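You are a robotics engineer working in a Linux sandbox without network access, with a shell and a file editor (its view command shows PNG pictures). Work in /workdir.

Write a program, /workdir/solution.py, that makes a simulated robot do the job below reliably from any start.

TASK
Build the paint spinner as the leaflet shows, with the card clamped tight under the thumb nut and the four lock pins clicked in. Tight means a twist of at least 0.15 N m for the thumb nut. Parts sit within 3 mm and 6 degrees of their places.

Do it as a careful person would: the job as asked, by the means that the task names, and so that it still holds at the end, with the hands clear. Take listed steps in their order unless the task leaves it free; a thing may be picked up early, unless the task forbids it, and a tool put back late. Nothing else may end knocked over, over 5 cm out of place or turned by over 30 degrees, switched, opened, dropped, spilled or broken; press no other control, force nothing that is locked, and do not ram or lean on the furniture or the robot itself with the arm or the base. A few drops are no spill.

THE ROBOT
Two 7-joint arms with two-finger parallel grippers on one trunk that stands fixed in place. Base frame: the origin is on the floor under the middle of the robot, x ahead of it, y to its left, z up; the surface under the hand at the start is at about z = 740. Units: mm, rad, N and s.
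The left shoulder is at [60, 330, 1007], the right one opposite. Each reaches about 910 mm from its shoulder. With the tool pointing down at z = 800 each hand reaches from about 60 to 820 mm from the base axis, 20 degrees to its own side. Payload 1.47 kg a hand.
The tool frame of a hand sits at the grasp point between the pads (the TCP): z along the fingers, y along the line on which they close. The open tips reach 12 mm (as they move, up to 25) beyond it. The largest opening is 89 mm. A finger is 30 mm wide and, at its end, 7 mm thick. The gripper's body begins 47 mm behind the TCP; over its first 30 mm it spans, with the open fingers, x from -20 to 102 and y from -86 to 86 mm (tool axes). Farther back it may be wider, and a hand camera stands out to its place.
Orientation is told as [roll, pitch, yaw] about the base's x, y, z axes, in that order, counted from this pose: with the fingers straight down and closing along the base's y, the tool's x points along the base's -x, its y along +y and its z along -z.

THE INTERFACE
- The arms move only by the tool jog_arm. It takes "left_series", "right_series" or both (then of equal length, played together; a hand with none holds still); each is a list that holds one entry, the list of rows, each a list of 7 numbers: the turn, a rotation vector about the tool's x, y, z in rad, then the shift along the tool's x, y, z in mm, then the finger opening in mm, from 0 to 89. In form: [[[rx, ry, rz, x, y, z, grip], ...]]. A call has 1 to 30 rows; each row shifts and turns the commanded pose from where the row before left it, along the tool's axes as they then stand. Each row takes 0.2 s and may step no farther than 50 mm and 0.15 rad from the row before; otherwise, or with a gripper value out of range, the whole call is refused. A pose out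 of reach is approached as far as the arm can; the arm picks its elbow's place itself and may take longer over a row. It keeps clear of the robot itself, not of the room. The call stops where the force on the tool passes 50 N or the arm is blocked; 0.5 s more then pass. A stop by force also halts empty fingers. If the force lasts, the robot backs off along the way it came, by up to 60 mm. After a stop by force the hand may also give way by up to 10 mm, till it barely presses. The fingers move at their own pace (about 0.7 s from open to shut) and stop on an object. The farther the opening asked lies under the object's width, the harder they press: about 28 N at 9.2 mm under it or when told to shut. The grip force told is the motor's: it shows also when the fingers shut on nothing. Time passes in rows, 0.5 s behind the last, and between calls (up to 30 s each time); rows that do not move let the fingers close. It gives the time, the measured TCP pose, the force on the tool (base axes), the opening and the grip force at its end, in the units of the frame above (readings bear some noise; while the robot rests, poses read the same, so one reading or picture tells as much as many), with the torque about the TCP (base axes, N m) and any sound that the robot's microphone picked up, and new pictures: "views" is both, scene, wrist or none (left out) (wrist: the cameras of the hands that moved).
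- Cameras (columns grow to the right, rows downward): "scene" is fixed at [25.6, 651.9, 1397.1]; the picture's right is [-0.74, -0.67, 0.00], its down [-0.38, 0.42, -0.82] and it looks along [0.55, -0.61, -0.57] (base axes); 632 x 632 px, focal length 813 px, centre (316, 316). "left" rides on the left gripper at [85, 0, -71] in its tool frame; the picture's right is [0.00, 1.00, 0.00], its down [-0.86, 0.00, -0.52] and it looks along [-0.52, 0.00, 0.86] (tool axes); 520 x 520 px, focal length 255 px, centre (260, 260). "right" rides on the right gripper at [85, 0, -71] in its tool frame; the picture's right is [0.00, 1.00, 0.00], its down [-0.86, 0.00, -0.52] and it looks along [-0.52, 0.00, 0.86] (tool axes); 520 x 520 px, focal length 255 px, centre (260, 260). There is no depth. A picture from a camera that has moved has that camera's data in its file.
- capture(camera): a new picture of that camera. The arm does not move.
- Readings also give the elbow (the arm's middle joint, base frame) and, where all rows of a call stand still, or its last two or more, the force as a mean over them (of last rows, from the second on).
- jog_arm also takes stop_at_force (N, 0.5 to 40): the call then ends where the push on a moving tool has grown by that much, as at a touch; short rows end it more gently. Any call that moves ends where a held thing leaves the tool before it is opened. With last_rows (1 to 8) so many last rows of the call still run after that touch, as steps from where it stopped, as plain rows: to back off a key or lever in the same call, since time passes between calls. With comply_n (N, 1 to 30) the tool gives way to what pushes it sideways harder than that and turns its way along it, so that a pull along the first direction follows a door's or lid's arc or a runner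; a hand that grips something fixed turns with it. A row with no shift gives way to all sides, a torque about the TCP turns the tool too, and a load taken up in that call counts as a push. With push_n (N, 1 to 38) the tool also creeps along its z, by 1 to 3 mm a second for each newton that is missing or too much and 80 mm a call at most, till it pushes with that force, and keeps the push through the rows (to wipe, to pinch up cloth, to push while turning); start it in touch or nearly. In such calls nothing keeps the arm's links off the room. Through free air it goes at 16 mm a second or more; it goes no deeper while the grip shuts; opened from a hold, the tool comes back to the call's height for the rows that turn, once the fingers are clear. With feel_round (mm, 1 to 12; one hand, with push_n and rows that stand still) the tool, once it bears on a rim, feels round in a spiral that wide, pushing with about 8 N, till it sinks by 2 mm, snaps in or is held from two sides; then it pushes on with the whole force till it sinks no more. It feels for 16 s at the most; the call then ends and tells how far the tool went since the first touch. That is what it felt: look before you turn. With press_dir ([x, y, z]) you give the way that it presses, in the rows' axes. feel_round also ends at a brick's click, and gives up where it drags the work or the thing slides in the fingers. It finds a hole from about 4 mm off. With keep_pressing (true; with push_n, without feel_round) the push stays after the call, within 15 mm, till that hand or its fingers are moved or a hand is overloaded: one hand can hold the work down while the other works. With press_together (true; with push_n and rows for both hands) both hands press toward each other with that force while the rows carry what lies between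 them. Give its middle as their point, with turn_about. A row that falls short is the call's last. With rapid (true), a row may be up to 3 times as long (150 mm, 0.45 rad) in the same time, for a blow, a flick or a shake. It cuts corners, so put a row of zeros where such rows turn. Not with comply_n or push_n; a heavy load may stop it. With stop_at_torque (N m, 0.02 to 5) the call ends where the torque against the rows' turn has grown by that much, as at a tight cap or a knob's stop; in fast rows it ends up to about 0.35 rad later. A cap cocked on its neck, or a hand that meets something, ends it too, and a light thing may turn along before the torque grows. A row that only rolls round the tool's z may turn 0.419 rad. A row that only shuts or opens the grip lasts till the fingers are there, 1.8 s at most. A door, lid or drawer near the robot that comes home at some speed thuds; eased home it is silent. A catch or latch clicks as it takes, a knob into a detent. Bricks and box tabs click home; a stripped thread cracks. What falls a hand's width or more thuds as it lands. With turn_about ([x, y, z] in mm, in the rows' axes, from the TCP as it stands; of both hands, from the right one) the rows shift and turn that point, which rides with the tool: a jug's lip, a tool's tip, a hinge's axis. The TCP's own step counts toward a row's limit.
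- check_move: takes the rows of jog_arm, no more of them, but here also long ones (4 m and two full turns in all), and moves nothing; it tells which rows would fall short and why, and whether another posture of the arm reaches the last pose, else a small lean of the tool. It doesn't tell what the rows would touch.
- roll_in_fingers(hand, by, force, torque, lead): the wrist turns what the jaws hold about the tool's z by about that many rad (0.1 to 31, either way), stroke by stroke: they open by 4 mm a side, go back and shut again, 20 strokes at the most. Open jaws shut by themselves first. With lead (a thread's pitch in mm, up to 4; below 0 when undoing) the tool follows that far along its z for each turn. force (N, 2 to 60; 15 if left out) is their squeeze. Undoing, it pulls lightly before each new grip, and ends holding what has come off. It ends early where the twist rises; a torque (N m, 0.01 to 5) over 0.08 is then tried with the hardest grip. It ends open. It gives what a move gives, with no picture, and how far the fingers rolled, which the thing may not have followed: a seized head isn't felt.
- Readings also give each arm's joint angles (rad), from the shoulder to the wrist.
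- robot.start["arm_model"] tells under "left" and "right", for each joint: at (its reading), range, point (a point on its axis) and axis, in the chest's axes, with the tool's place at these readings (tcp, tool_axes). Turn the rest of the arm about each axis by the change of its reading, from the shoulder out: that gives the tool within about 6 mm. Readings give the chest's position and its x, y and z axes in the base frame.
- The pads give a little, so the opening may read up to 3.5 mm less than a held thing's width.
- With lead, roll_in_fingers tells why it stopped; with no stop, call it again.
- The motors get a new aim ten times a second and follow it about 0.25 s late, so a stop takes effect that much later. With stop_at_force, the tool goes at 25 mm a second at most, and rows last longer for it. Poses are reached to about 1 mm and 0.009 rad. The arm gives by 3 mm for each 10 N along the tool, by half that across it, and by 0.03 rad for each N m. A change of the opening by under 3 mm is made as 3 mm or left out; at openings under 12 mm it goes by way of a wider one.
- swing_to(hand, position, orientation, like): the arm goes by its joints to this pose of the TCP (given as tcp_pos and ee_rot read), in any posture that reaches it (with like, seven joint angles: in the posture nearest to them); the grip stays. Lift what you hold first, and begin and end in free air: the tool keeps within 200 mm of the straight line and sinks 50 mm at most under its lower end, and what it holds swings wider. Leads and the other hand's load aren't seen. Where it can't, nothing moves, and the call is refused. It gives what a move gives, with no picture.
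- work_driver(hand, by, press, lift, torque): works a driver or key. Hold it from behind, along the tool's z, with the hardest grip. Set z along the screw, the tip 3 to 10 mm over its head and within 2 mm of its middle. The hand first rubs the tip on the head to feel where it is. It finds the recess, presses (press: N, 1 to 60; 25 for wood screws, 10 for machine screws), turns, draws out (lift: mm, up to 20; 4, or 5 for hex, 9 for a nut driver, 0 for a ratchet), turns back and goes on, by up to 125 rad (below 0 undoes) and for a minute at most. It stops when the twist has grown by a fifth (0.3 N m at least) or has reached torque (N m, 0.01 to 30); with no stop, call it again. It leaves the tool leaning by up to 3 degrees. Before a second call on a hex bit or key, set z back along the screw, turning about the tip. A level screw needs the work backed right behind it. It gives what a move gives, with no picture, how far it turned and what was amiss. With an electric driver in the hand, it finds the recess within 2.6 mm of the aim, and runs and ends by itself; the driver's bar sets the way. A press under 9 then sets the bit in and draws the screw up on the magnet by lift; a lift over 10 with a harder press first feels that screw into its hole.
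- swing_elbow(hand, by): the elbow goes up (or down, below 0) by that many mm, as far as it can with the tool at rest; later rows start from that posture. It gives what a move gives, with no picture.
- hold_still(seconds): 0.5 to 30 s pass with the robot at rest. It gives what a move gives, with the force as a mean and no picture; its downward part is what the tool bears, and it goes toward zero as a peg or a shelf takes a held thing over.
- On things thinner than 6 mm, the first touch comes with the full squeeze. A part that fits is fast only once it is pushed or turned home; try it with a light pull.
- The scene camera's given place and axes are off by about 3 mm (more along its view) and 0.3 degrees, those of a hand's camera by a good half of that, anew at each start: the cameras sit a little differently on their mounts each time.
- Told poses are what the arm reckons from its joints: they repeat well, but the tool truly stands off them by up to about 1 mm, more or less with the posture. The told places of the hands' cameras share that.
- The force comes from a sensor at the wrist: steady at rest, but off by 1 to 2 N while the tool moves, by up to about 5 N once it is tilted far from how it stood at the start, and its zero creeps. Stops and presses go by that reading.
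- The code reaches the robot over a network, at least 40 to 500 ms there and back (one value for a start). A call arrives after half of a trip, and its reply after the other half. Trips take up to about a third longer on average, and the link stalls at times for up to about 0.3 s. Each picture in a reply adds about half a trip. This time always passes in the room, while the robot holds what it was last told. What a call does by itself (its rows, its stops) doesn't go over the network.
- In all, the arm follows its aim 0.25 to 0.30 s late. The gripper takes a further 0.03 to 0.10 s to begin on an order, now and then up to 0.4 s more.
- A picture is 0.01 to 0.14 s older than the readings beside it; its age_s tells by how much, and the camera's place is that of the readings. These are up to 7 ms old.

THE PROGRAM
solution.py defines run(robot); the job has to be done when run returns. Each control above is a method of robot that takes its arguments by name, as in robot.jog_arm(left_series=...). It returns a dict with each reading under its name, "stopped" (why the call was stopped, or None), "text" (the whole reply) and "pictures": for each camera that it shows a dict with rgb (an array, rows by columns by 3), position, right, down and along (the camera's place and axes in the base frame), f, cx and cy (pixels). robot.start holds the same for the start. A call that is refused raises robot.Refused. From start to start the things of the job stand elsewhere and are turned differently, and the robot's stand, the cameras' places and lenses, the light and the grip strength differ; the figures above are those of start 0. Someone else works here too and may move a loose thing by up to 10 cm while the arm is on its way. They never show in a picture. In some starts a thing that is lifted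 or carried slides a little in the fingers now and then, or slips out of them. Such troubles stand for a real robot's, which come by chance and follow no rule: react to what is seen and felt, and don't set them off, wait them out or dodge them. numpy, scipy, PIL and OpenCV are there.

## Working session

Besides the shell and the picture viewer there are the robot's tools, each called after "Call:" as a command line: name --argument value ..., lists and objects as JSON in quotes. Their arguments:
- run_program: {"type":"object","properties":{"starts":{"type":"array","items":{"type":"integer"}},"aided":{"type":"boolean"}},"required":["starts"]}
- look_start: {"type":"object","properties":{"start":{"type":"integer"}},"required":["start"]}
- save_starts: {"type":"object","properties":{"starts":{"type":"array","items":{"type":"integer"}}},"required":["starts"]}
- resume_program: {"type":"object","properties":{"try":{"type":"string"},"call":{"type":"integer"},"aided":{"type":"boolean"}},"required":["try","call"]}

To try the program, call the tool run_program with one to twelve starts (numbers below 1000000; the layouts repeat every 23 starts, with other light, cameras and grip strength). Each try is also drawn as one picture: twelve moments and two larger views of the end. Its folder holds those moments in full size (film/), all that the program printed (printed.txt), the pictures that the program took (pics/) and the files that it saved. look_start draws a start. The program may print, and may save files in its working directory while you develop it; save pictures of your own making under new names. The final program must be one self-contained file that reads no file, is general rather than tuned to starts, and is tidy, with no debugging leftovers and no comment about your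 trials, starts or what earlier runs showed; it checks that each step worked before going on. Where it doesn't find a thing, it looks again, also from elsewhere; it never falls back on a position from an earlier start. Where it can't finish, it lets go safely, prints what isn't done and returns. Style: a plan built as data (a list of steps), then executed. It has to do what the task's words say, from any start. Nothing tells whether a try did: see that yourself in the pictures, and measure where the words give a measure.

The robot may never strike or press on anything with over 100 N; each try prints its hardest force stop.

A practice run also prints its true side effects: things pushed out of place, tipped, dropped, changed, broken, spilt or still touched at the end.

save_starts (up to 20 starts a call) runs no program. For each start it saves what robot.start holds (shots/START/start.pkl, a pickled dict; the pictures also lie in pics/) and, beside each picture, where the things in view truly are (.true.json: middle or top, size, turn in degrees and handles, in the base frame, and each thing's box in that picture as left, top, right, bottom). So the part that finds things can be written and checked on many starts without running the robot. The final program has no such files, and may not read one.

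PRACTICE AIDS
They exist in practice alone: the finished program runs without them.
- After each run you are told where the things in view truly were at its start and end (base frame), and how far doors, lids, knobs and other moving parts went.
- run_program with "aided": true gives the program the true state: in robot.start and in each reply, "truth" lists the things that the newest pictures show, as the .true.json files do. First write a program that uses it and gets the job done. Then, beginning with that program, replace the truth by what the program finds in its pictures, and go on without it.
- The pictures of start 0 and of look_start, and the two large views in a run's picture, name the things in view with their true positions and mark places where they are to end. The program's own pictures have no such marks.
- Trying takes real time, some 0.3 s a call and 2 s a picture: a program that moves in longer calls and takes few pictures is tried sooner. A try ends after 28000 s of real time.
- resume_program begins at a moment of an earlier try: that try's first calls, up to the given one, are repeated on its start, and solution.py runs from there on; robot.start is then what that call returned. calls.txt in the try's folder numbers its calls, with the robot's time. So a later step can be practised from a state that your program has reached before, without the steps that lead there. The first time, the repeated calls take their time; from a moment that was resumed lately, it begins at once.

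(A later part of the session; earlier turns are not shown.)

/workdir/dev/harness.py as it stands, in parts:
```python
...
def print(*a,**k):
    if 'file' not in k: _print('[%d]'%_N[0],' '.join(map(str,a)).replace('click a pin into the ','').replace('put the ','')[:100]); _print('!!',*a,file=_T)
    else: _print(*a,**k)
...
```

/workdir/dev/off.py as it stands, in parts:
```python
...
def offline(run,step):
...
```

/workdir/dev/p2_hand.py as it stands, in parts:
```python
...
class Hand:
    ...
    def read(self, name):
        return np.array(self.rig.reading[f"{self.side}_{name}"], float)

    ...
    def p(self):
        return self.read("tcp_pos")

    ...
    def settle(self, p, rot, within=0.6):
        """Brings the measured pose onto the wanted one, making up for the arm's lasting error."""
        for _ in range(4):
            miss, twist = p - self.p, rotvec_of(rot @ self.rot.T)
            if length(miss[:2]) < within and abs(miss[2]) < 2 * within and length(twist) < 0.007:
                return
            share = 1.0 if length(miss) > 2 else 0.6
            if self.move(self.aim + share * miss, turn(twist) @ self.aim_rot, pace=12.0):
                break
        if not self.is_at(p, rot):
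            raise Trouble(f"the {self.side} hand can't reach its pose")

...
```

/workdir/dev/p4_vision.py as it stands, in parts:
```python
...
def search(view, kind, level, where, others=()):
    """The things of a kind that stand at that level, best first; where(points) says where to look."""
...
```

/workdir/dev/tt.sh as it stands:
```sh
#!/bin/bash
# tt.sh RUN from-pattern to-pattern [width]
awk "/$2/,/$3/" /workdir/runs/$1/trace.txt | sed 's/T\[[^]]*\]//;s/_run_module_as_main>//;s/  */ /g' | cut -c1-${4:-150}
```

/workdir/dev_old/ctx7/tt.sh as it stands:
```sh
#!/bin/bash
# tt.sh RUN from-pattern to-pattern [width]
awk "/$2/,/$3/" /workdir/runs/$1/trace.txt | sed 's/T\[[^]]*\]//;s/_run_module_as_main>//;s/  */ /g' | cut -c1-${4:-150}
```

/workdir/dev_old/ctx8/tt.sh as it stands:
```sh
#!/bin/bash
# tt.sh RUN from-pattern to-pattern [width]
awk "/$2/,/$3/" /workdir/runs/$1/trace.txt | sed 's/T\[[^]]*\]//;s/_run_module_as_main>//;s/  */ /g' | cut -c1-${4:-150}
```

View /workdir/tmp/a.png

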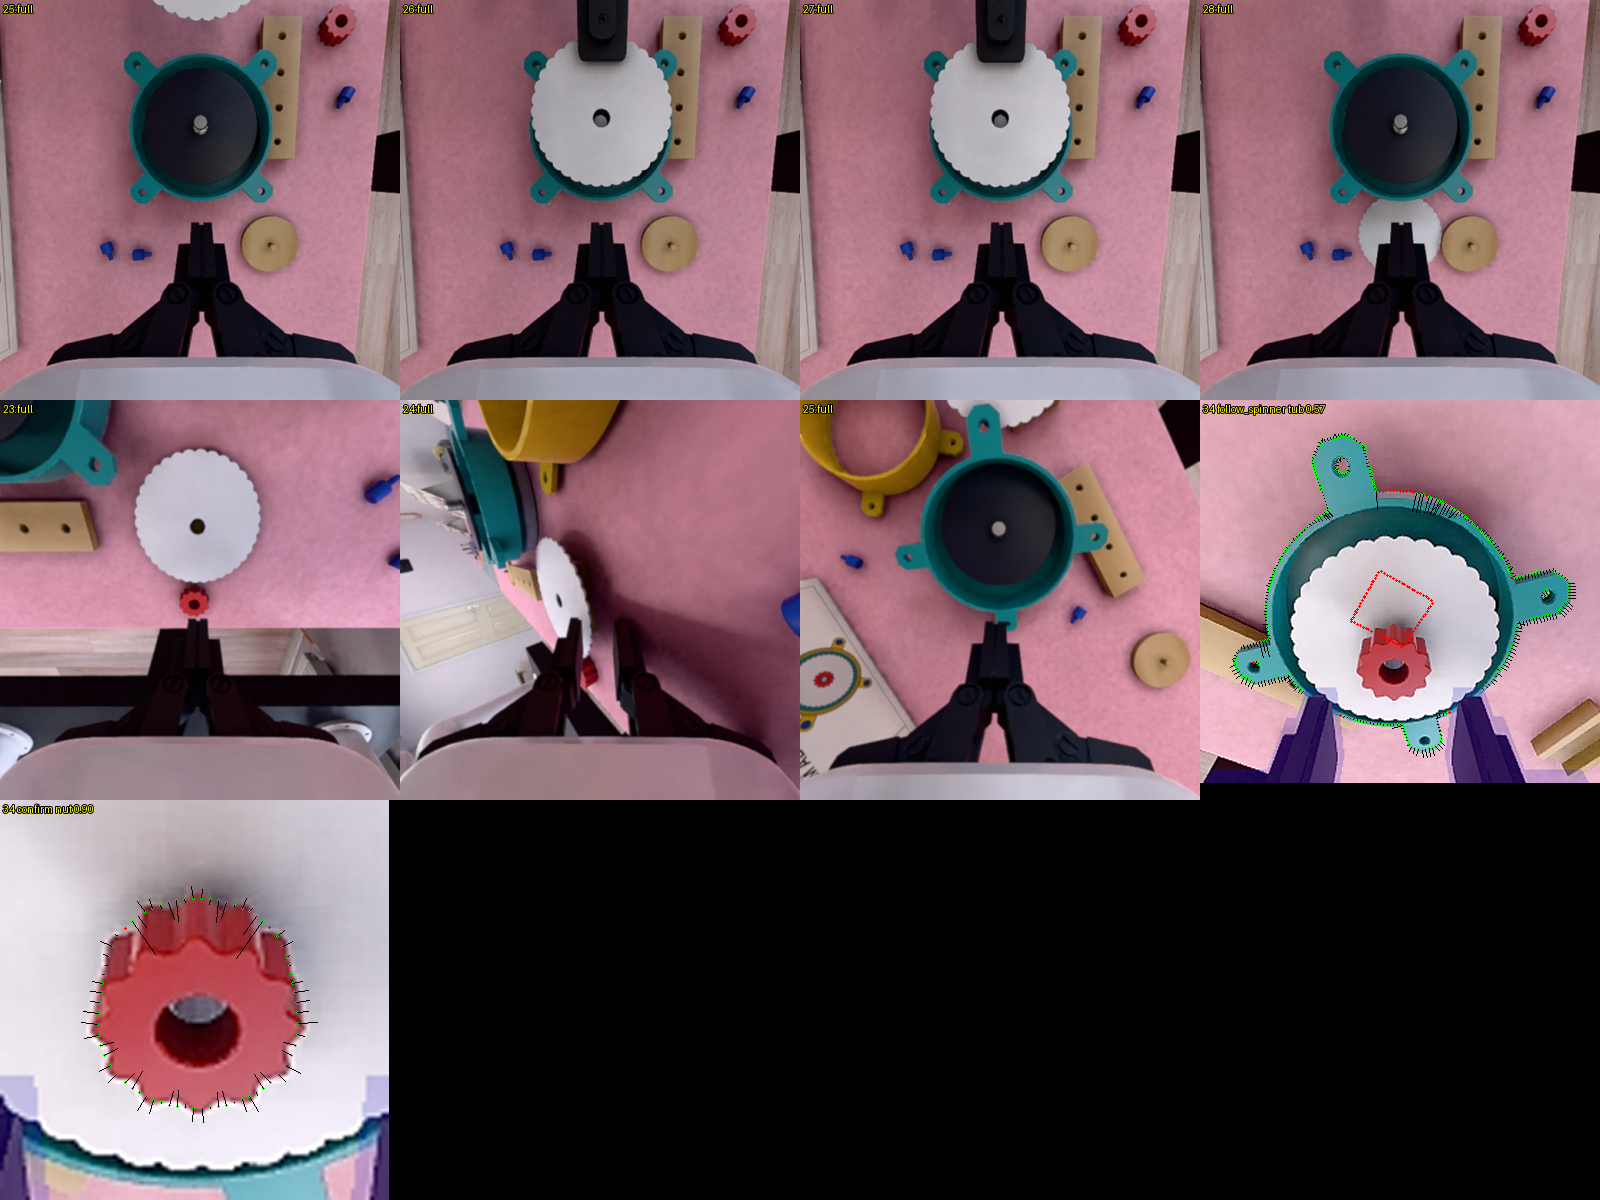

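```bash
cd /workdir; dev/tt.sh 043_start24 "== STEP 4" "Not done" 220; cat dev/off.py; sed -n 1,179p dev/p3_shapes.py | grep -n "bearing\|nut" 
```

```text
== STEP 4 put the bearing on the spindle (call 111)
 112 174s l park>travel>follow p[499.7 421.4 958.9] w14.8 F[-0.1 -0.7 0.5] q[-0.1 -0.1 -0.1 2.1 -0. 1.1 -0.2] 
 113 177s r take>travel>follow p[ 484.2 -407.8 794.2] w33.5 F[ 0.1 -0.2 0.4] q[-0.2 0.2 0. 2.4 -0. 0.6 0.1] 
 look #19 call 115 right q[-0.23 0.18 0.05 2.39 -0.02 0.58 0.09]
 fit measure bearing p[ 484.26 -408.04 740. ] moved [-0.05 -0.53 0. ] turned 0.0 tilt 0.0 q1.00 err [ 0.3 -1. 0. ] tilt0
 fit measure bearing p[ 484.26 -408.05 740. ] moved [0.1 0. 0. ] turned 0.0 tilt 0.0 q1.00 err [ 0.3 -1. 0. ] tilt0
 fit lies_otherwise bearing on edge p[ 489.53 -410.46 740. ] moved [-0.28 -0.44 0. ] turned 0.6 tilt 0.0 q0.42
 116 181s r seat>take_for>take p[ 483.8 -408.2 766.1] w33.5 F[ 0. -0.2 0.3] q[-0.2 0.3 0. 2.4 -0. 0.5 0.1] 
 117 182s r take_for>take>set_grip p[ 483.9 -408. 766.3] w24.0 F[ 0. -0.2 0.4] q[-0.2 0.3 0. 2.4 -0. 0.5 0.1] 
 look #20 call 119 right q[-0.23 0.25 0.04 2.4 -0.02 0.49 0.1 ]
 fit note_load bearing p[ 484.05 -408.11 740. ] moved [-0.2 -0.02 0. ] turned 0.0 tilt 0.0 q0.83 err [ 0. -1.1 0. ] tilt0
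 120 185s r take_for>take>shift p[ 484.5 -407.6 788.9] w24.0 F[ 0.1 -0.3 0.1] q[-0.2 0.2 0. 2.4 -0. 0.6 0.1] 
 121 186s r seat>travel>follow p[ 483.5 -407.7 790.1] w0.0 F[ 0.1 -0.1 -0.1] q[-0.2 0.2 0. 2.4 -0. 0.6 0.1] stopped in row 1 (right hand): the held thing left the tool; the commanded pose is now the measured one
!! put the bearing on the spindle: the right hand was stopped: stopped in row 1 (right hand): the held thing left the tool; the commanded pose is now the measured one
 122 188s r park>travel>follow p[ 499.4 -420.2 960.3] w0.0 F[ 0.2 -0.2 0.2] q[-0.2 -0.1 0. 2.1 0. 1.1 -0.2] 
 123 191s l overlook>travel>follow p[ 469.3 259.8 1020. ] w14.8 F[-0.4 -0.3 0.4] q[ 0. -0.4 0.1 2.3 0. 1. 0.2] 
 look #21 call 125 left q[ 0.03 -0.37 0.14 2.31 0.02 0.99 0.16]
 126 195s l overlook>travel>follow p[ 660.4 219.6 1019.9] w14.8 F[-0.7 0. 0.8] q[ 0. 0.1 0.2 1.9 -0.2 0.6 0.3] 
 look #22 call 128 left q[ 0.03 0.13 0.18 1.92 -0.21 0.63 0.35]
!! put the bearing on the spindle: the bearing does not lie flat
!! put the bearing on the spindle: no hand can get at it
!! put the bearing on the spindle: no hand can get at it
!! put the bearing on the spindle: no hand can get at it
!! put the bearing on the spindle: no hand can get at it
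!! put the bearing on the spindle: no hand can get at it
!! put the bearing on the spindle: no hand can get at it
== end 4 ok=False call 128 t=196 real 19
!! no hand can get at it
 129 201s l park>travel>follow p[500.2 420.8 959.6] w14.8 F[-0.5 -0.4 0.7] q[-0.2 -0.1 -0. 2.1 0. 1.1 -0.2] 
 130 204s l withdraw>travel>follow p[ 430. 160.6 1019.7] w14.8 F[ 0. -0.4 0.4] q[ 0.1 -0.3 0.3 2.1 0.1 1.2 0.4] 
 131 207s r withdraw>travel>follow p[ 430.8 -159.4 1020.7] w0.0 F[ 0.2 -0.4 0.1] q[ 0. -0.3 0.4 2.1 0.1 1.3 0.3] 
!! Not done: put the bearing on the spindle; put the platter on the bearing; put the card on the stud; put the thumb nut on the stud; tighten the thumb nut; put the splash collar on the tub; click a pin into the far left
"""offline builder from a saved state"""
import sys,pickle; sys.path.insert(0,'/workdir/dev')
from ds import *
ns=src('p1_motion','p2_hand','p3_shapes','p4_vision','p5_bench','p6_handling','p7_build'); globals().update(ns)
def _un(d):
    if d is None: return None
    t=Thing(d[0],d[1],d[2]); t.quality=d[3]; return t
def offline(run,step):
    S=pickle.load(open(f'/workdir/runs/{run}/log.pkl','rb'))['states'][step]
    class R: pass
    r=R(); r.start=dict(S['start'])
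    for side,h in zip(SIDES,S['hands']):
        r.start[side+'_tcp_pos']=h['aim']; r.start[side+'_ee_rot']=Rotation.from_matrix(h['aim_rot']@FINGERS_DOWN).as_euler('xyz'); r.start[side+'_grip_width']=h['grip']
    b=Builder(r)
    b.bench.things=[_un(t) for t in S['things']]; b.bench.built=[_un(t) for t in S['built']]; b.bench.low,b.bench.high,b.site=S['low'],S['high'],S['site']
    for h,d in zip(b.hands,S['hands']):
        h.__dict__.update(d); h.load=_un(d['load']); b.rig.reading[h.side+'_joint angles']=h.chain.posture(h.aim,h.aim_rot)[0]
    return b
134:    "nut": Shape("red", NUT, rough=0.8),
135:    "nut on edge": Shape("red", on_edge(NUT, 15.7, 15), math.pi, rough=0.8),
138:    "bearing": Shape("pale", BEARING_TOP, bulk=BEARING),
139:    "bearing on edge": Shape("grey", on_edge(BEARING_UPPER_RIM, 12, 10), math.pi, on_edge(BEARING, 12, 10)),
140:    "bearing from close by": Shape("grey", BEARING_TOP),
```

```bash
cd /workdir; cat dev/p4_vision.py
```

```text
# ---------------------------------------------------------------- seeing

def colour_masks(rgb):
    """Sorts the pixels by their colour relative to the table top's."""
    smooth = cv2.GaussianBlur(rgb, (0, 0), 0.7) + 8
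    r, g, b = smooth[:430:2, ::2].reshape(-1, 3).T
    pink = (r > 1.24 * g) & (r < 1.9 * g) & (b > 1.02 * g) & (b < r) & (r > 80)
    table = (np.median(np.c_[r, g, b][pink], axis=0) if pink.sum() > 300
             else vec(187, 133, 156))
    red, light, blue = np.moveaxis(np.log(smooth / table), 2, 0)
    red, blue = red - light, blue - light
    neutral = (red > -0.7) & (red < -0.18) & (blue > -0.25) & (blue < 0.25)
    return {
        "table": (np.abs(red - 0.04) < 0.2) & (np.abs(blue) < 0.16) & (light > -1.2),
        "teal": (red < -0.75) & (blue < 0.25) & (blue > -0.45),
        "yellow": (blue < -0.72) & (red > -0.5) & (red < 0.35),
        "wood": (blue < -0.22) & (blue > -1.1) & (red > -0.32) & (red < 0.4),
        "blue": (blue > 0.3) & (blue - red > 0.65),
        "red": (red > 0.42) & (red - blue > 0.42),
        "grey": neutral,
        "pale": neutral & (light > -0.75),
        "white": neutral & (light > -0.3),
        "black": (red < -0.1) & (red > -0.7) & (np.abs(blue - 0.1) < 0.33) & (light < -0.6),
        "dark": light < -0.9,
    }


class View:
    """One picture with its camera's place; hidden marks what grippers cover."""

    def __init__(self, picture, eye, axes):
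        self.rgb = np.asarray(picture["rgb"], np.float32)
        self.f, self.centre = picture["f"], vec(picture["cx"], picture["cy"]) - 0.5
        self.eye, self.axes = eye, axes
        self.masks = colour_masks(self.rgb)
        self.hidden = np.zeros(self.rgb.shape[:2], bool)

    def pixels(self, points):
        local = (points - self.eye) @ self.axes.T
        return self.centre + self.f * local[..., :2] / np.maximum(local[..., 2:], 8.0)

    def depth(self, points):
        return (points - self.eye) @ self.axes[2]

    def on_level(self, pixels, z):
        """Where the rays through the pixels meet a level plane."""
        rays = ((pixels - self.centre) / self.f) @ self.axes[:2] + self.axes[2]
        return self.eye + rays * (z - self.eye[2]) / np.minimum(rays[..., 2:], -0.02)

    def draw(self, things, grow=0, scale=1):
        mask = np.zeros(np.multiply(self.hidden.shape, scale), np.uint8)
        for thing in things:
            corners = thing.corners()
            ahead = self.depth(corners) > 8
            pixels = np.round(16 * ((self.pixels(corners) + 0.5) * scale - 0.5)).astype(np.int32)
            for solid in thing.shape.solids:
                if ahead[solid].sum() > 2:
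                    cv2.fillConvexPoly(mask, cv2.convexHull(pixels[solid][ahead[solid]]), 1, shift=4)
        if grow:
            mask = cv2.dilate(mask, np.ones((2 * grow + 1,) * 2, np.uint8))
        return mask > 0

    def behind(self, things, grow=2):
        """The same view with these things counted as hiding what lies behind them."""
        view = copy.copy(self)
        view.hidden = self.hidden | self.draw([thing.whole() for thing in things], grow)
        return view

    @staticmethod
    def sample(image, pixels, outside=0.0):
        grid = pixels.astype(np.float32)
        return cv2.remap(image.astype(np.float32, copy=False), grid[..., 0], grid[..., 1],
                         cv2.INTER_LINEAR, borderValue=outside)

    def outline(self, thing):
        """Points on the thing's visible silhouette, with its outward normals in the picture."""
        corners = thing.corners()
        pixels = self.pixels(corners).astype(np.float32)
        starts, ends = [], []
        for solid in thing.shape.solids:
            hull = solid.start + cv2.convexHull(pixels[solid], returnPoints=False).ravel()
            starts += [*hull]
            ends += [*hull[1:], hull[0]]
        sides = pixels[ends] - pixels[starts]
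        sizes = np.linalg.norm(sides, axis=1) + 1e-6
        counts = np.clip(np.round(sizes / 2.5), sizes > 0.7, 60).astype(int)
        side = np.repeat(np.arange(len(sizes)), counts)
        share = (np.arange(len(side)) - (np.cumsum(counts) - counts)[side] + 0.5) / counts[side]
        points = corners[starts][side] + share[:, None] * (corners[ends] - corners[starts])[side]
        normals = (sides[:, ::-1] * (1, -1) / sizes[:, None])[side]
        if not len(points):
            return points, normals
        at = self.pixels(points)
        covered = self.sample(self.draw([thing], scale=3), 3 * (at + 0.8 * normals)[None] + 1, 1.0)
        keep = (covered[0] < 0.3) & (self.sample(self.hidden, at[None], 1.0)[0] < 0.3)
        return points[keep], normals[keep]

    def edges(self, points, normals, colour, reach):
        """How many pixels along each normal the colour really ends; NaN where it doesn't."""
        steps = np.arange(-reach - 3, reach + 4)
        at = self.pixels(points)
        line = at[:, None] + steps[None, :, None] * normals[:, None]
        inside = self.sample(self.masks[colour], line)
        blocked = self.sample(self.hidden, line, 1.0) > 0.3
        count = len(steps) - 5
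        drop = sum(inside[:, i:i + count] - inside[:, 5 - i:5 - i + count] for i in range(3)) / 3
        drop[blocked[:, :count] | blocked[:, 5:]] = 0
        offsets = steps[:count] + 2.5
        best = np.argmax(np.where(drop > 0.55, drop - 0.4 * np.abs(offsets) / reach, -1), axis=1)
        found = drop[np.arange(len(at)), best] > 0.55
        shift = offsets[best]
        fine = np.arange(-2.5, 2.6, 0.5)
        for _ in range(2):
            line = at[:, None] + (shift[:, None] + fine)[..., None] * normals[:, None]
            shades = self.sample(self.rgb, line)
            inner, outer = shades[:, :2].mean(axis=1), shades[:, -2:].mean(axis=1)
            contrast = inner - outer
            share = (((shades[:, 1:-1] - outer[:, None]) * contrast[:, None]).sum(axis=2) /
                     ((contrast ** 2).sum(axis=1)[:, None] + 30))
            shift = shift + np.clip(4.5 * (np.clip(share, -0.1, 1.1).mean(axis=1) - 0.5), -1, 1)
        return np.where(found, shift, np.nan)


ON_LEVEL = (30, 30, 0, 0, 0, 0.5)


def fit(views, guess, freedom=ON_LEVEL, reaches=(6, 4, 2, 2), frame=np.eye(3)):
    """Moves a thing till its silhouette lies on its colour's edges in the views.

    freedom tells how far it may be off: along the frame's axes in mm and about them in rad.
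    """
    thing, moved = guess.at(guess.p), np.zeros(6)
    ways = np.kron(np.eye(2), frame) * freedom
    if not guess.shape.period:
        ways[3:] -= np.outer(guess.rot[:, 2], guess.rot[:, 2] @ ways[3:])
    slack = guess.shape.rough * views[0].f / length(guess.p - views[0].eye)
    for reach in reaches:
        rows, misses, expected = [], [], 0
        for view in views:
            points, normals = view.outline(thing)
            if not len(points):
                continue
            expected += len(points)
            miss = view.edges(points, normals, thing.shape.colour, reach + round(slack))
            slope = np.stack([((view.pixels(points + 0.1 * axis) - view.pixels(points)) *
                               normals).sum(axis=1) / 0.1 for axis in np.eye(3)], axis=1)
            rows.append(np.c_[slope, np.cross(points - thing.p, slope)][~np.isnan(miss)])
            misses.append(miss[~np.isnan(miss)])
        if sum(map(len, misses)) < 6:
            return guess.at(guess.p)
        near = np.maximum(1.0, 0.7 * np.linalg.norm(np.vstack(rows)[:, :3], axis=1)) + slack / 2
        rows, misses = np.vstack(rows) @ ways, np.concatenate(misses)
        step = np.zeros(6)
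        for width in np.geomspace(reach / 2, reach / 6, 4) + slack:
            weight = 1 / (1 + ((misses - rows @ step) / width) ** 2)
            step = np.linalg.solve(rows.T @ (rows * weight[:, None]) + 2 * np.eye(6),
                                   rows.T @ (misses * weight) - 2 * moved)
        moved += step
        thing = thing.at(thing.p + ways[:3] @ step, turn(ways[3:] @ step) @ thing.rot)
        thing.quality = float((np.abs(misses - rows @ step) < near).sum()) / max(expected, 16)
    return thing


def slide_onto(view, guess, reach):
    """The level shift and the yaw at which the silhouette covers most of its colour."""
    own, table = view.masks[guess.shape.colour], view.masks["table"]
    votes = np.where(view.hidden, -0.1, 1.25 * own - 0.75 * table - 0.25).astype(np.float32)
    votes = np.pad(votes, 2 * reach, constant_values=-0.1)
    wide = copy.copy(view)
    wide.centre, wide.hidden = view.centre + reach, np.pad(view.hidden, reach)
    period = guess.shape.period
    best, most = guess, -np.inf
    for yaw in np.arange(0, period, rad(20 if guess.shape.radius < 20 else 10)) if period else [0]:
        thing = guess.at(guess.p, spin(wrap(yaw, period or 1.0)) @ guess.rot)
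        mask = wide.draw([thing]).astype(np.uint8)
        x, y, w, h = cv2.boundingRect(mask)
        if w == 0:
            continue
        scores = cv2.matchTemplate(votes[y:y + h + 2 * reach, x:x + w + 2 * reach],
                                   mask[y:y + h, x:x + w].astype(np.float32), cv2.TM_CCORR)
        _, score, _, where = cv2.minMaxLoc(scores)
        if score > most:
            middle = thing.p + UP * thing.shape.middle
            there = view.on_level(view.pixels(middle) + where - reach, middle[2])
            best, most = thing.at(thing.p + there - middle), score
    return best


def shown(view, thing):
    """Which part of the thing's silhouette has its colour; none if the table shows through it."""
    mask = cv2.erode(view.draw([thing]).astype(np.uint8), np.ones((2, 2), np.uint8)) > 0
    seen = mask & ~view.hidden
    if (seen & view.masks["table"]).sum() >= 0.3 * seen.sum():
        return 0.0
    pixels = view.pixels(thing.corners())
    framed = np.mean(((pixels > 0) & (pixels < len(mask))).all(axis=1))
    return framed * (seen & view.masks[thing.shape.colour]).sum() / mask.sum()


def is_gone(view, thing):
    """Whether the table shows where a thing should be."""
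    pixels = view.pixels(thing.corners())
    if (view.sample(view.hidden, pixels[None], 1.0) < 0.5).mean() < 0.6:
        return False
    around = view.draw([thing], grow=3) & ~view.hidden
    seen = view.draw([thing]) & around
    return (view.masks["table"][seen].sum() > 0.7 * seen.sum() > 10 and
            view.masks[thing.shape.colour][around].sum() < 0.2 * seen.sum())


def search(view, kind, level, where, others=()):
    """The things of a kind that stand at that level, best first; where(points) says where to look."""
    shape = SHAPES[kind]
    middle = level + shape.middle
    free = view.masks[shape.colour] & ~view.behind(others, grow=1).hidden
    free = cv2.morphologyEx(free.astype(np.uint8), cv2.MORPH_OPEN, np.ones((3, 3), np.uint8))
    found = []
    for _ in range(10):
        count, labels, stats, centres = cv2.connectedComponentsWithStats(free)
        places = view.on_level(centres, middle)
        sizes = stats[:, cv2.CC_STAT_AREA] * where(places)
        blob = 1 + int(np.argmax(np.r_[sizes[1:], 0.5]))
        if blob == count:
            break
        guess = Thing(kind, vec(*places[blob, :2], level))
        drawn = view.draw([guess]).sum()
        if 0.08 * drawn < sizes[blob] < 8 * drawn:
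            reach = int(4 + 0.8 * shape.radius * view.f / view.depth(guess.p))
            if shape.radius > 20:
                guess = slide_onto(view, guess, reach)
            thing = fit([view], slide_onto(view, guess, min(reach, 20)), reaches=(4, 3, 2, 2))
            part = shown(view, thing)
            if thing.quality > 0.4 and part > 0.3 and where(thing.p):
                thing.quality *= part
                found.append(thing)
                before = free.sum()
                free[view.draw([thing], grow=2)] = 0
                if free.sum() < before - 0.2 * sizes[blob]:
                    continue
        free[labels == blob] = 0
    return sorted(found, key=lambda thing: -thing.quality)


def boss_yaw(view, base):
    """Which way the base's square boss is turned, from the edges on and round its top."""
    ticks = np.arange(-27.0, 27.1, 0.5)
    xs, ys = np.meshgrid(ticks, ticks)
    pixels = view.pixels(np.dstack([xs, ys, np.full_like(xs, 34.0)]) + base.p)
    spindle = Thing("spindle", base.p, shape=Shape("pale", [SPINDLE]))
    clear = view.sample(view.behind([spindle], grow=4).hidden, pixels, 1.0) == 0
    grey = cv2.GaussianBlur(view.sample(view.rgb.mean(axis=2), pixels), (0, 0), 1.5)
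    along_y, along_x = np.gradient(grey)
    slopes = (along_x + 1j * along_y)[clear & (np.hypot(xs, ys) < 27) & (np.hypot(xs, ys) > 13)]
    return float(np.angle((slopes ** 4 / (np.abs(slopes) ** 2 + 1e-6)).sum())) / 4


def table_extent(views):
    """The least and the greatest x and y of the table top, as far as the views show it."""
    xs, ys = np.arange(150.0, 1150, 5), np.arange(-900.0, 900, 5)
    grid = np.dstack([*np.meshgrid(xs, ys), np.full((len(ys), len(xs)), TABLE)])
    seen, pink = np.zeros((2, *grid.shape[:2]))
    for view in views:
        pixels = view.pixels(grid)
        clear = (view.sample(view.hidden, pixels, 1.0) < 0.1) & (view.depth(grid) > 50)
        seen += clear
        pink += clear * view.sample(view.masks["table"], pixels)
    top = cv2.morphologyEx((pink > 0.6 * seen).astype(np.uint8), cv2.MORPH_OPEN, np.ones((5, 5)))
    along, across = xs[top.sum(axis=0) > 70], ys[top.sum(axis=1) > 40]
    if not len(along) or not len(across):
        raise Trouble("the table is not to be seen")
    return vec(along[0], across[0]), vec(along[-1], across[-1])


def find_leaflet(views, where):
    """The leaflet, from the front edge of the largest pale patch on the table."""
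    best = None
    for view in views:
        rows, columns = np.indices(view.hidden.shape)
        places = view.on_level(np.dstack([columns, rows]), TABLE)
        pale = (view.masks["pale"] & ~view.hidden & where(places)).astype(np.uint8)
        pale = cv2.morphologyEx(pale, cv2.MORPH_CLOSE, np.ones((3, 3), np.uint8))
        count, labels = cv2.connectedComponents(cv2.erode(pale, np.ones((5, 5), np.uint8)))
        for patch in (places[labels == label] for label in range(1, count)):
            front = patch[patch[:, 0] < patch[:, 0].min() + 45]
            if np.ptp(front[:, 1]) < 150:
                continue
            for y in (front[:, 1].min() + 210, front[:, 1].max() - 210):
                thing = fit(views, Thing("leaflet", vec(front[:, 0].min() + 100, y, TABLE)),
                            (60, 60, 0, 0, 0, 0.1), (24, 16, 8, 4, 3))
                if best is None or thing.quality > best.quality:
                    best = thing
    return best if best and best.quality > 0.15 else None
```

```bash
cd /workdir/dev; cat > x8.py <<'EOF'
from off import *
import ov
b=offline('043_start24',5)
for t in b.bench.things: print(t.kind,t.p.round(1),round(t.quality,2))
print(b.bench.low,b.bench.high)
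EOF
python3 x8.py; cd ..; python3 dev/ov.py 043_start24 2 600 21:full 22:full
```

```text
leaflet [ 937.  -207.8  740. ] 0.64
collar [ 726.6 -356.8  740. ] 0.76
card [ 512.2 -272.4  758. ] 1.0
card rest [ 512.2 -272.4  740. ] 0.0
platter [508.1 226.6 740. ] 1.0
pin holder [504.2 -99.6 740. ] 0.83
platter rest [506.1  75.8 740. ] 0.72
nut [ 418.8 -256.1  740. ] 0.94
pin [ 606.4 -472.8  746.6] 0.95
pin [ 573.1 -415.   746.6] 0.91
pin [489.    8.8 746.6] 0.92
pin [ 692.6 -504.4  746.6] 0.0
bearing on edge [483.  536.2 740. ] 0.33
[ 380. -610.] [1050.  550.]
```

View /workdir/tmp/a.png

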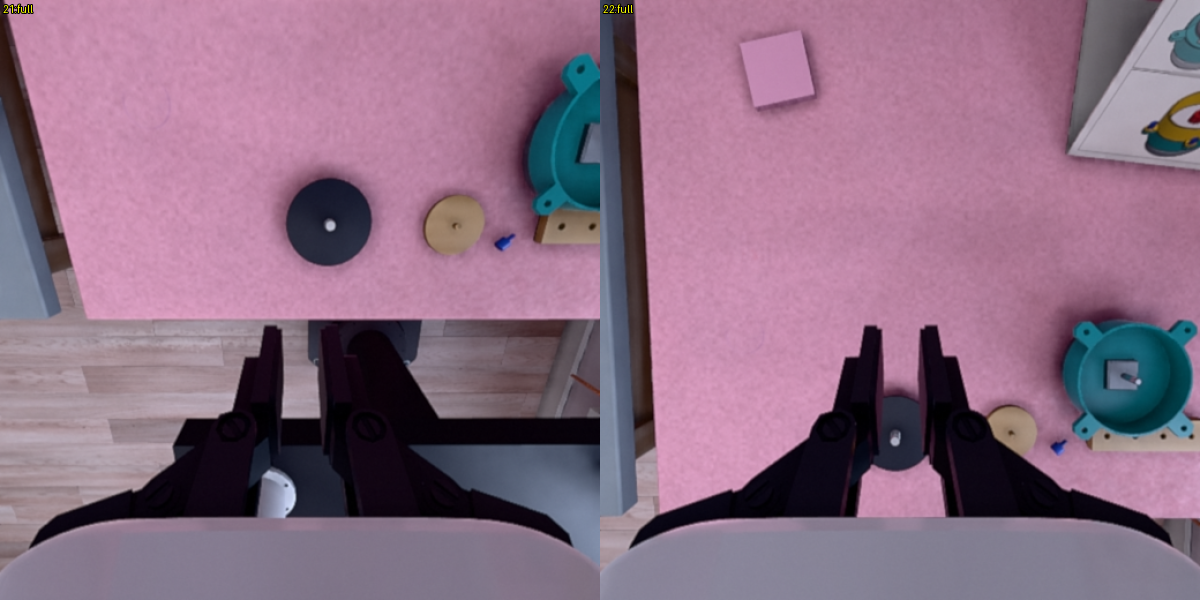

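```bash
cd /workdir; cat > solution.py <<'EOF'
import numpy as np
from scipy.spatial.transform import Rotation
def run(robot):
    def show(tag,r):
        c=robot.capture(camera='left')
        t=[(x['name'],x['centre'],x['tilt']) for x in c['truth'] if 'card'==x['name'][-4:] or 'spinner platter' in x['name']]
        print(tag,r['right_tcp_pos'],r['right_force'],r['right_grip_width'],t,[l for l in r['text'].split('\n') if 'sound' in l or 'heard' in l])
    r=robot.start; show('start',r)
    R=Rotation.from_euler('xyz',r['right_ee_rot']).as_matrix()@np.diag([-1.,1,-1])
    r=robot.jog_arm(right_series=[[[0,0,0,0,0,0,13]]]); show('open',r)
    for i in range(3):
        d=(np.array([0,-10.,0])@R).tolist()
        r=robot.jog_arm(right_series=[[[0,0,0,*d,13]]]); show('back',r)
EOF
```

```text
(no output)
```

Call:
resume_program --try "043_start28" --call 150 --aided true

```text
start 28: the program ran to its end; ended at 229 s after 9 calls; force stops 0; side effects: none; picture: runs/044_start28/film.png
truly, at the start (base frame, mm): spinner base middle [596.0, -44.0, 768.0], turned 3.0 degrees; drip tub middle [621.0, 243.0, 755.0], turned 11.0 degrees; thrust bearing middle [383.0, 8.0, 745.0], turned -171.0 degrees; spinner platter middle [443.0, 322.0, 757.0], turned -15.0 degrees; spin card middle [421.0, -261.0, 759.0], turned -79.0 degrees; splash collar middle [624.0, -287.0, 759.0], turned 127.0 degrees; thumb nut middle [393.0, -119.0, 747.0], turned -172.0 degrees; lock pin middle [653.0, 135.0, 747.0], turned 107.0 degrees; lock pin middle [611.0, 138.0, 747.0], turned -177.0 degrees; lock pin middle [379.0, -45.0, 747.0], turned 61.0 degrees; lock pin middle [515.0, -416.0, 747.0], turned -65.0 degrees; platter rest middle [455.0, 125.0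, 749.0], turned -90.0 degrees; pin holder middle [455.0, -50.0, 748.0], turned -90.0 degrees; card rest middle [421.0, -261.0, 749.0], turned -79.0 degrees
truly, at the end (base frame, mm): spinner base middle [540.0, 0.0, 768.0], turned 0.0 degrees; drip tub middle [540.0, 0.0, 777.0], turned 1.0 degrees; thrust bearing middle [541.0, 0.0, 779.0], turned -140.0 degrees; spinner platter middle [541.0, 0.0, 801.0], turned -44.0 degrees; spin card middle [541.0, 0.0, 802.0], turned -49.0 degrees; thumb nut middle [393.0, -119.0, 747.0], turned -172.0 degrees; lock pin middle [653.0, 135.0, 747.0], turned 107.0 degrees; lock pin middle [611.0, 138.0, 747.0], turned -177.0 degrees; lock pin middle [379.0, -45.0, 747.0], turned 61.0 degrees; pin holder middle [455.0, -50.0, 748.0], turned -90.0 degrees; platter rest middle [455.0, 125.0, 749.0], turned -90.0 degrees; spinner leaflet middle [867.0, 57.0, 873.0], turned -92.0 degrees
start [540.4, -58.3, 818.6] [0.3, 0.3, 0.0] 1.6 [('spinner platter', [541.0, 0.0, 801.0], 1), ('spin card', [541.0, 1.0, 809.0], 9)] []
open [540.5, -58.5, 819.2] [0.3, -0.2, 2.0] 12.8 [('spinner platter', [541.0, -1.0, 802.0], 6), ('spin card', [540.0, -2.0, 810.0], 3)] []
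back [540.3, -68.8, 818.1] [0.1, 0.4, 0.0] 12.8 [('spinner platter', [541.0, 0.0, 801.0], 0), ('spin card', [541.0, 0.0, 806.0], 4)] []
back [540.8, -78.1, 818.8] [-0.2, 0.6, -0.3] 12.8 [('spinner platter', [541.0, 0.0, 801.0], 0), ('spin card', [541.0, 0.0, 802.0], 0)] []
back [540.1, -88.3, 818.9] [0.4, 0.3, -0.3] 12.8 [('spinner platter', [541.0, 0.0, 801.0], 0), ('spin card', [541.0, 0.0, 802.0], 0)] []
```

```bash
cd /workdir; python3 - <<'EOF'
s=open('solution.py').read()
s=s.replace("    r=robot.jog_arm(right_series=[[[0,0,0,0,0,0,13]]])","    r=robot.jog_arm(right_series=[[[0,0,0,*(np.array([0,0,2.])@R).tolist(),0]]*2]); show('up',r)\n    r=robot.jog_arm(right_series=[[[0,0,0,0,0,0,13]]])")
s=s.replace("range(3)","range(4)").replace("[0,-10.,0]","[0,-2.5,0]").replace("[[[0,0,0,*d,13]]]","[[[0,0,0,*d,13]]*3]")
open('solution.py','w').write(s)
EOF
```

```text
(no output)
```

Call:
resume_program --try "043_start28" --call 150 --aided true

```text
start 28: the program ran to its end; ended at 233 s after 13 calls; force stops 0; side effects: none; picture: runs/045_start28/film.png
truly, at the start (base frame, mm): spinner base middle [596.0, -44.0, 768.0], turned 3.0 degrees; drip tub middle [621.0, 243.0, 755.0], turned 11.0 degrees; thrust bearing middle [383.0, 8.0, 745.0], turned -171.0 degrees; spinner platter middle [443.0, 322.0, 757.0], turned -15.0 degrees; spin card middle [421.0, -261.0, 759.0], turned -79.0 degrees; splash collar middle [624.0, -287.0, 759.0], turned 127.0 degrees; thumb nut middle [393.0, -119.0, 747.0], turned -172.0 degrees; lock pin middle [653.0, 135.0, 747.0], turned 107.0 degrees; lock pin middle [611.0, 138.0, 747.0], turned -177.0 degrees; lock pin middle [379.0, -45.0, 747.0], turned 61.0 degrees; lock pin middle [515.0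, -416.0, 747.0], turned -65.0 degrees; platter rest middle [455.0, 125.0, 749.0], turned -90.0 degrees; pin holder middle [455.0, -50.0, 748.0], turned -90.0 degrees; card rest middle [421.0, -261.0, 749.0], turned -79.0 degrees
truly, at the end (base frame, mm): spinner base middle [540.0, 0.0, 768.0], turned 0.0 degrees; drip tub middle [540.0, 0.0, 777.0], turned 1.0 degrees; thrust bearing middle [541.0, 0.0, 779.0], turned -140.0 degrees; spinner platter middle [541.0, 0.0, 801.0], turned -44.0 degrees; spin card middle [541.0, -1.0, 802.0], turned -49.0 degrees; thumb nut middle [393.0, -119.0, 747.0], turned -172.0 degrees; lock pin middle [653.0, 135.0, 747.0], turned 107.0 degrees; lock pin middle [611.0, 138.0, 747.0], turned -177.0 degrees; lock pin middle [379.0, -45.0, 747.0], turned 61.0 degrees; pin holder middle [455.0, -50.0, 748.0], turned -90.0 degrees; platter rest middle [455.0, 125.0, 749.0], turned -90.0 degrees; spinner leaflet middle [867.0, 57.0, 873.0], turned -92.0 degrees
start [540.4, -58.3, 818.6] [0.3, 0.3, 0.0] 1.6 [('spinner platter', [541.0, 0.0, 801.0], 1), ('spin card', [541.0, 1.0, 809.0], 9)] []
up [540.2, -58.5, 823.1] [-0.1, 0.1, -0.6] 1.6 [('spinner platter', [541.0, 0.0, 801.0], 0), ('spin card', [541.0, 1.0, 813.0], 10)] []
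open [540.3, -58.4, 823.1] [-0.1, 0.2, -0.1] 12.8 [('spinner platter', [541.0, 0.0, 801.0], 1), ('spin card', [541.0, 1.0, 809.0], 7)] []
back [540.5, -65.8, 822.8] [-0.3, 0.3, -0.5] 12.8 [('spinner platter', [541.0, 0.0, 801.0], 0), ('spin card', [541.0, -1.0, 808.0], 7)] []
back [540.8, -73.8, 822.7] [0.3, 0.6, -0.3] 12.8 [('spinner platter', [541.0, 0.0, 801.0], 0), ('spin card', [541.0, -1.0, 807.0], 7)] []
back [540.8, -81.3, 822.7] [-0.2, 0.4, -0.2] 12.8 [('spinner platter', [541.0, 0.0, 801.0], 0), ('spin card', [541.0, -1.0, 802.0], 0)] []
back [540.3, -89.0, 822.7] [0.1, 0.5, -0.1] 12.8 [('spinner platter', [541.0, 0.0, 801.0], 0), ('spin card', [541.0, -1.0, 802.0], 0)] []
```

```bash
cd /workdir; grep -h "fit confirm" runs/03[5-9]_*/trace.txt runs/043_*/trace.txt | awk '{k=$3; n[k]++; if(n[k]%2==1) print}' | python3 -c "
import sys,re,numpy as np,collections
D=collections.defaultdict(list)
for l in sys.stdin:
    m=re.search(r'fit confirm (\w+) p\[.*?\] moved \[(.*?)\] turned ([\d.]+) tilt ([\d.]+) q([\d.]+)',l)
    v=np.array(m[2].split(),float); D[m[1]].append((np.hypot(*v[:2]),v[2],float(m[3]),float(m[5])))
for k,v in D.items():
    v=np.array(v); print(k,len(v),'xy',np.sort(v[:,0])[-4:].round(1),'z',np.sort(v[:,1])[[0,1,-3,-2,-1]].round(1),'turn',np.sort(v[:,2])[-3:],'q',np.sort(v[:,3])[:4])
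"; dev/tt.sh 043_start26 "== STEP 10" "== end 10" 170 | grep -v "genexpr\|settle\|travel" | sed 's/ q\[.*\]//' | sed -n 18,110p
```

```text
tub 34 xy [1.5 1.5 1.7 2.4] z [-0.8 -0.6  0.9  1.   1.1] turn [1.8 1.9 2. ] q [0.5  0.51 0.52 0.52]
bearing 31 xy [0.6 0.6 0.7 0.8] z [0.  0.  1.  1.  1.2] turn [0.7 0.8 0.9] q [0.1  0.42 0.49 0.53]
platter 30 xy [0.8 0.9 0.9 1.1] z [0.4 0.5 1.5 1.6 2. ] turn [0.6 0.7 0.9] q [0.83 0.89 0.89 0.9 ]
card 26 xy [1.6 1.8 2.2 2.4] z [0.  0.  2.4 2.5 2.8] turn [1.  1.1 1.2] q [0.36 0.43 0.45 0.48]
nut 25 xy [0.8 0.9 1.1 1.4] z [-1.5 -1.3  1.6  1.8  2.6] turn [0.6 0.6 1. ] q [0.62 0.65 0.67 0.68]
collar 23 xy [0.9 1.  1.  1.8] z [-0.5 -0.4  0.4  0.5  1. ] turn [1.  1.8 2.8] q [0.65 0.68 0.7  0.7 ]
 373 599s r pass_pin>let_go>set_grip p[490.1 -26. 918. ] w16.0 F[-0.6 0.9 -0.3] 
 374 601s r pass_pin>let_go>shift p[489.7 -54.6 945.8] w16.0 F[-0.9 1. -0.6] 
 look #54 call 376 left
 fit note_load pin p[489.61 0.11 917.27] moved [-0.05 0.16 -0.16] turned 0.0 tilt 45.5 q0.76 err [-0.4 -0.4 0.7] tilt44 dyaw 4.7
 look #55 call 381 right
 fit follow_spinner collar p[562.5 50.56 787. ] moved [0.23 0.04 0. ] turned 0.1 tilt 0.0 q0.83 err [ 0.5 -0.4 0.4] tilt0 dyaw 0.5
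 382 618s r stand_pin>touch_lug>set_grip p[504.9 -16.6 861.1] w0.0 F[-0.4 -0.2 0.6] 
 385 623s r stand_pin>touch_lug>shift p[505. -16.8 820.5] w0.0 F[-0.4 -0.1 0.8] stopped in row 9 (right hand): F; 
 look #56 call 387 left
 fit follow_spinner collar p[561.57 50.25 787. ] moved [-0.93 -0.32 0. ] turned 0.0 tilt 0.0 q0.76 err [-0.4 0.2 0.4] tilt0 dyaw 0.5
 388 625s l lock>stand_pin p[620.3 116.5 843.5] w14.0 F[-0.2 -0.6 0.2] 
 look #57 call 390 left
 fit follow_spinner collar p[561.38 50.21 787. ] moved [-0.19 -0.03 0. ] turned 0.2 tilt 0.0 q0.86 err [-0.6 0.2 0.4] tilt0 dyaw -0.3
 fit mismatch tub p[560.67 50.3 762. ] moved [-0.7 0.09 0. ] turned 3.0 tilt 0.0 q0.41 err [-0.3 -0.7 0. ] tilt0 dyaw -0.3
 394 632s l stand_pin>bear_down>move_together p[620.2 116.5 833.8] w14.0 F[ 0.1 -0.6 0. ] 
 394 632s r stand_pin>bear_down>move_together p[504.6 -17.1 820.3] w0.0 F[0.2 0.4 2.4] 
 395 634s l stand_pin>bear_down>move_together p[620.1 116.4 832.7] w14.0 F[ 0.1 -0.3 0.1] 
 395 634s r stand_pin>bear_down>move_together p[504.5 -17.1 820.3] w0.0 F[-0.4 0. 3.6] 
 396 636s l stand_pin>bear_down>move_together p[619.9 116.3 832.1] w14.0 F[-0.2 -0.5 0.2] 
 396 636s r stand_pin>bear_down>move_together p[504.5 -17. 820.3] w0.0 F[-0.5 0. 3.8] 
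 397 638s l stand_pin>bear_down>move_together p[620.1 116.1 831. ] w14.0 F[-0.2 -0.4 0.4] 
 397 638s r stand_pin>bear_down>move_together p[504.5 -17. 820.3] w0.0 F[-0.5 0.1 3.8] 
 398 640s l stand_pin>bear_down>move_together p[620.1 116.4 830.4] w14.0 F[-0.3 -0.2 2.5] 
 398 640s r stand_pin>bear_down>move_together p[505.1 -18.1 820.3] w0.0 F[-0.9 0.1 1.4] 
 399 641s l stand_pin>bear_down>move_together p[620. 116.5 830.4] w14.0 F[-0.1 -0.7 4.8] 
 399 641s r stand_pin>bear_down>move_together p[505.1 -17.6 820.3] w0.0 F[-1.1 -2.2 5.1] 
 400 643s l stand_pin>bear_down>move_together p[620.2 116.5 830.4] w14.0 F[-1. 0.4 8.9] 
 400 643s r stand_pin>bear_down>move_together p[505. -17.2 820.5] w0.0 F[-1. -2. 5.] 
 401 645s l stand_pin>bear_down>move_together p[620.2 116.4 830.4] w14.0 F[-0.2 0.2 10.9] 
 401 645s r stand_pin>bear_down>move_together p[504.8 -17. 820.4] w0.0 F[-0.6 -1.9 7.3] 
 402 647s l stand_pin>bear_down>move_together p[620.3 116.5 830.3] w14.0 F[-1. 0. 14.8] 
 402 647s r stand_pin>bear_down>move_together p[504.6 -16.9 820.5] w0.0 F[ 0. -0.3 8. ] 
 403 649s l stand_pin>bear_down>move_together p[620.4 116.4 830.3] w14.0 F[ 0.7 0.1 16.8] 
 403 649s r stand_pin>bear_down>move_together p[504.8 -16.9 820.5] w0.0 F[-0.9 -1.7 10.3] 
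 404 651s l stand_pin>ease_off>move_together p[620.2 116.2 830.5] w14.0 F[-0.3 -0.2 0.8] 
 404 651s r stand_pin>ease_off>move_together p[504.6 -16.7 820.4] w0.0 F[-1. -0.9 3.4] 
 405 652s l stand_pin>slide_to>shift p[622. 114.1 830.5] w14.0 F[-0.5 0.9 0.3] 
 406 654s l stand_pin>bear_down>move_together p[621.8 113.8 830.4] w14.0 F[-0.2 0.4 2. ] 
 406 654s r stand_pin>bear_down>move_together p[504.5 -16.5 820.6] w0.0 F[-0.9 -0.5 3.3] 
 407 656s l stand_pin>bear_down>move_together p[621.7 114. 830.4] w14.0 F[-1.3 0.7 5. ] 
 407 656s r stand_pin>bear_down>move_together p[504.2 -17.7 820.3] w0.0 F[-0.6 1.3 3. ] 
 408 658s l stand_pin>bear_down>move_together p[621.9 113.8 830.4] w14.0 F[-1.3 0. 7.7] 
 408 658s r stand_pin>bear_down>move_together p[504.1 -17.7 820.3] w0.0 F[-1.6 0.4 4.9] 
 409 660s l stand_pin>bear_down>move_together p[621.6 113.8 830.4] w14.0 F[-2.5 -0.1 11.6] 
 409 660s r stand_pin>bear_down>move_together p[504.2 -17.7 820.3] w0.0 F[-2.8 -0.7 8.7] 
 410 662s l stand_pin>bear_down>move_together p[621.7 114.1 830.3] w14.0 F[-1.2 -0.4 13.3] 
 410 662s r stand_pin>bear_down>move_together p[504.2 -17.7 820.3] w0.0 F[-2.5 -1.6 8.6] 
 411 664s l stand_pin>bear_down>move_together p[621.8 114. 830.3] w14.0 F[-1.5 -0.7 17.2] 
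 411 664s r stand_pin>bear_down>move_together p[504.3 -17.8 820.3] w0.0 F[-1.5 -1. 9.2] 
 412 665s l stand_pin>ease_off>move_together p[621.5 113.8 830.3] w14.0 F[ 0.4 -0.2 0.4] 
 412 665s r stand_pin>ease_off>move_together p[504.4 -18. 820.2] w0.0 F[-1. 0.7 3.5] 
 413 666s l stand_pin>slide_to>shift p[622.3 113.6 830.4] w14.0 F[-2.7 1.2 1.1] 
 414 667s l stand_pin>slide_to>shift p[623. 113.2 830.5] w14.0 F[-4.2 2.1 1.8] 
 415 669s l stand_pin>bear_down>move_together p[623.2 113. 830.5] w14.0 F[-3.2 1.6 3.8] 
 415 669s r stand_pin>bear_down>move_together p[504. -17.7 820.3] w0.0 F[-1.2 0.5 3.4] 
 416 671s l stand_pin>bear_down>move_together p[623.2 113. 830.5] w14.0 F[-3.1 1.3 6.1] 
 416 671s r stand_pin>bear_down>move_together p[503.9 -17.7 820.3] w0.0 F[-1.8 0.1 5. ] 
 417 673s l stand_pin>bear_down>move_together p[623. 113.1 830.5] w14.0 F[-1. 0.8 8. ] 
 417 673s r stand_pin>bear_down>move_together p[503.9 -17.5 820.3] w0.0 F[-4.1 -1.9 8.1] 
 418 675s l stand_pin>bear_down>move_together p[623.2 113. 830.4] w14.0 F[-1.6 0.5 12.1] 
 418 675s r stand_pin>bear_down>move_together p[504.1 -17.5 820.3] w0.0 F[-3.7 -2.7 8.2] 
 419 677s l stand_pin>bear_down>move_together p[623.2 113.2 830.4] w14.0 F[-0.5 0.5 13.8] 
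 419 677s r stand_pin>bear_down>move_together p[504.1 -17.5 820.4] w0.0 F[-2.1 -0.6 6.9] 
 420 679s l stand_pin>bear_down>move_together p[623.1 113.1 830.4] w14.0 F[ 0.2 0.5 15.8] 
 420 679s r stand_pin>bear_down>move_together p[504.2 -17.4 820.4] w0.0 F[-2.3 -2.2 9.1] 
 421 681s l stand_pin>ease_off>move_together p[623. 113. 830.5] w14.0 F[1.3 1.2 2. ] 
 421 681s r stand_pin>ease_off>move_together p[504.2 -17.5 820.3] w0.0 F[-1.1 0.1 3.6] 
 422 682s l stand_pin>slide_to>shift p[622.5 113.7 830.5] w14.0 F[-0.3 -0.6 0.8] 
 423 682s l stand_pin>slide_to>shift p[622.9 114.5 830.2] w14.0 F[-1.9 -2.2 0.4] 
 424 683s l stand_pin>slide_to>shift p[623.1 114.6 830.1] w14.0 F[-2.8 -2.9 0.6] 
 425 684s l stand_pin>slide_to>shift p[623.1 115.4 830.2] w14.0 F[-1.9 -3.6 0.4] 
 426 686s l stand_pin>bear_down>move_together p[623.4 115.5 830.2] w14.0 F[-2.3 -2.4 2. ] 
 426 686s r stand_pin>bear_down>move_together p[503.8 -16.9 820.5] w0.0 F[-0.8 -0.5 1.2] 
 427 688s l stand_pin>bear_down>move_together p[623.2 115.4 830.3] w14.0 F[-0.9 -2.4 3.9] 
 427 688s r stand_pin>bear_down>move_together p[505. -16.3 820.5] w0.0 F[-2.1 -0.1 4.1] 
 428 690s l stand_pin>bear_down>move_together p[623.2 115.5 830.2] w14.0 F[-2.3 -1.9 7. ] 
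 428 690s r stand_pin>bear_down>move_together p[505.2 -16.3 820.6] w0.0 F[-0.4 1.2 3.3] 
 429 692s l stand_pin>bear_down>move_together p[623.2 115.5 830.2] w14.0 F[-2.7 -0.9 11.1] 
 429 692s r stand_pin>bear_down>move_together p[505.1 -16.2 820.6] w0.0 F[-0.1 1.1 6. ] 
 430 694s l stand_pin>bear_down>move_together p[623.1 115.6 830.2] w14.0 F[-0.1 -0.7 12.6] 
 430 694s r stand_pin>bear_down>move_together p[505.1 -16.5 820.5] w0.0 F[0.3 1.4 8.7] 
 431 696s l stand_pin>bear_down>move_together p[623.1 115.6 830.2] w14.0 F[-1.3 -0.1 15.6] 
 431 696s r stand_pin>bear_down>move_together p[505. -16.5 820.5] w0.0 F[1.7 2.7 7.6] 
 432 698s l stand_pin>ease_off>move_together p[623.6 114.4 830.3] w14.0 F[-0.1 0.3 2.8] 
 432 698s r stand_pin>ease_off>move_together p[505.4 -16. 820.6] w0.0 F[-0.4 -0.2 1. ] 
 433 699s l stand_pin>slide_to>shift p[620.7 115. 830.3] w14.0 F[ 0.9 -0.2 0.1] 
 434 701s l stand_pin>bear_down>move_together p[620.7 114.8 830.3] w14.0 F[ 0. -0.3 2.3] 
 434 701s r stand_pin>bear_down>move_together p[505.1 -16. 820.5] w0.0 F[-0.4 -0.1 4.1] 
 435 703s l stand_pin>bear_down>move_together p[620.7 115.2 830.2] w14.0 F[-0.1 -0.6 4.9] 
 435 703s r stand_pin>bear_down>move_together p[505.1 -16.2 820.5] w0.0 F[-0.1 1.1 3.8] 
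 436 705s l stand_pin>bear_down>move_together p[620.5 115.1 830.2] w14.0 F[ 0.1 -0.4 8.1] 
 436 705s r stand_pin>bear_down>move_together p[504.3 -17.1 820.4] w0.0 F[-0.3 1.1 5.1] 
 437 706s l stand_pin>bear_down>move_together p[620.5 115. 830.2] w14.0 F[-1.1 0.3 11.2] 
```

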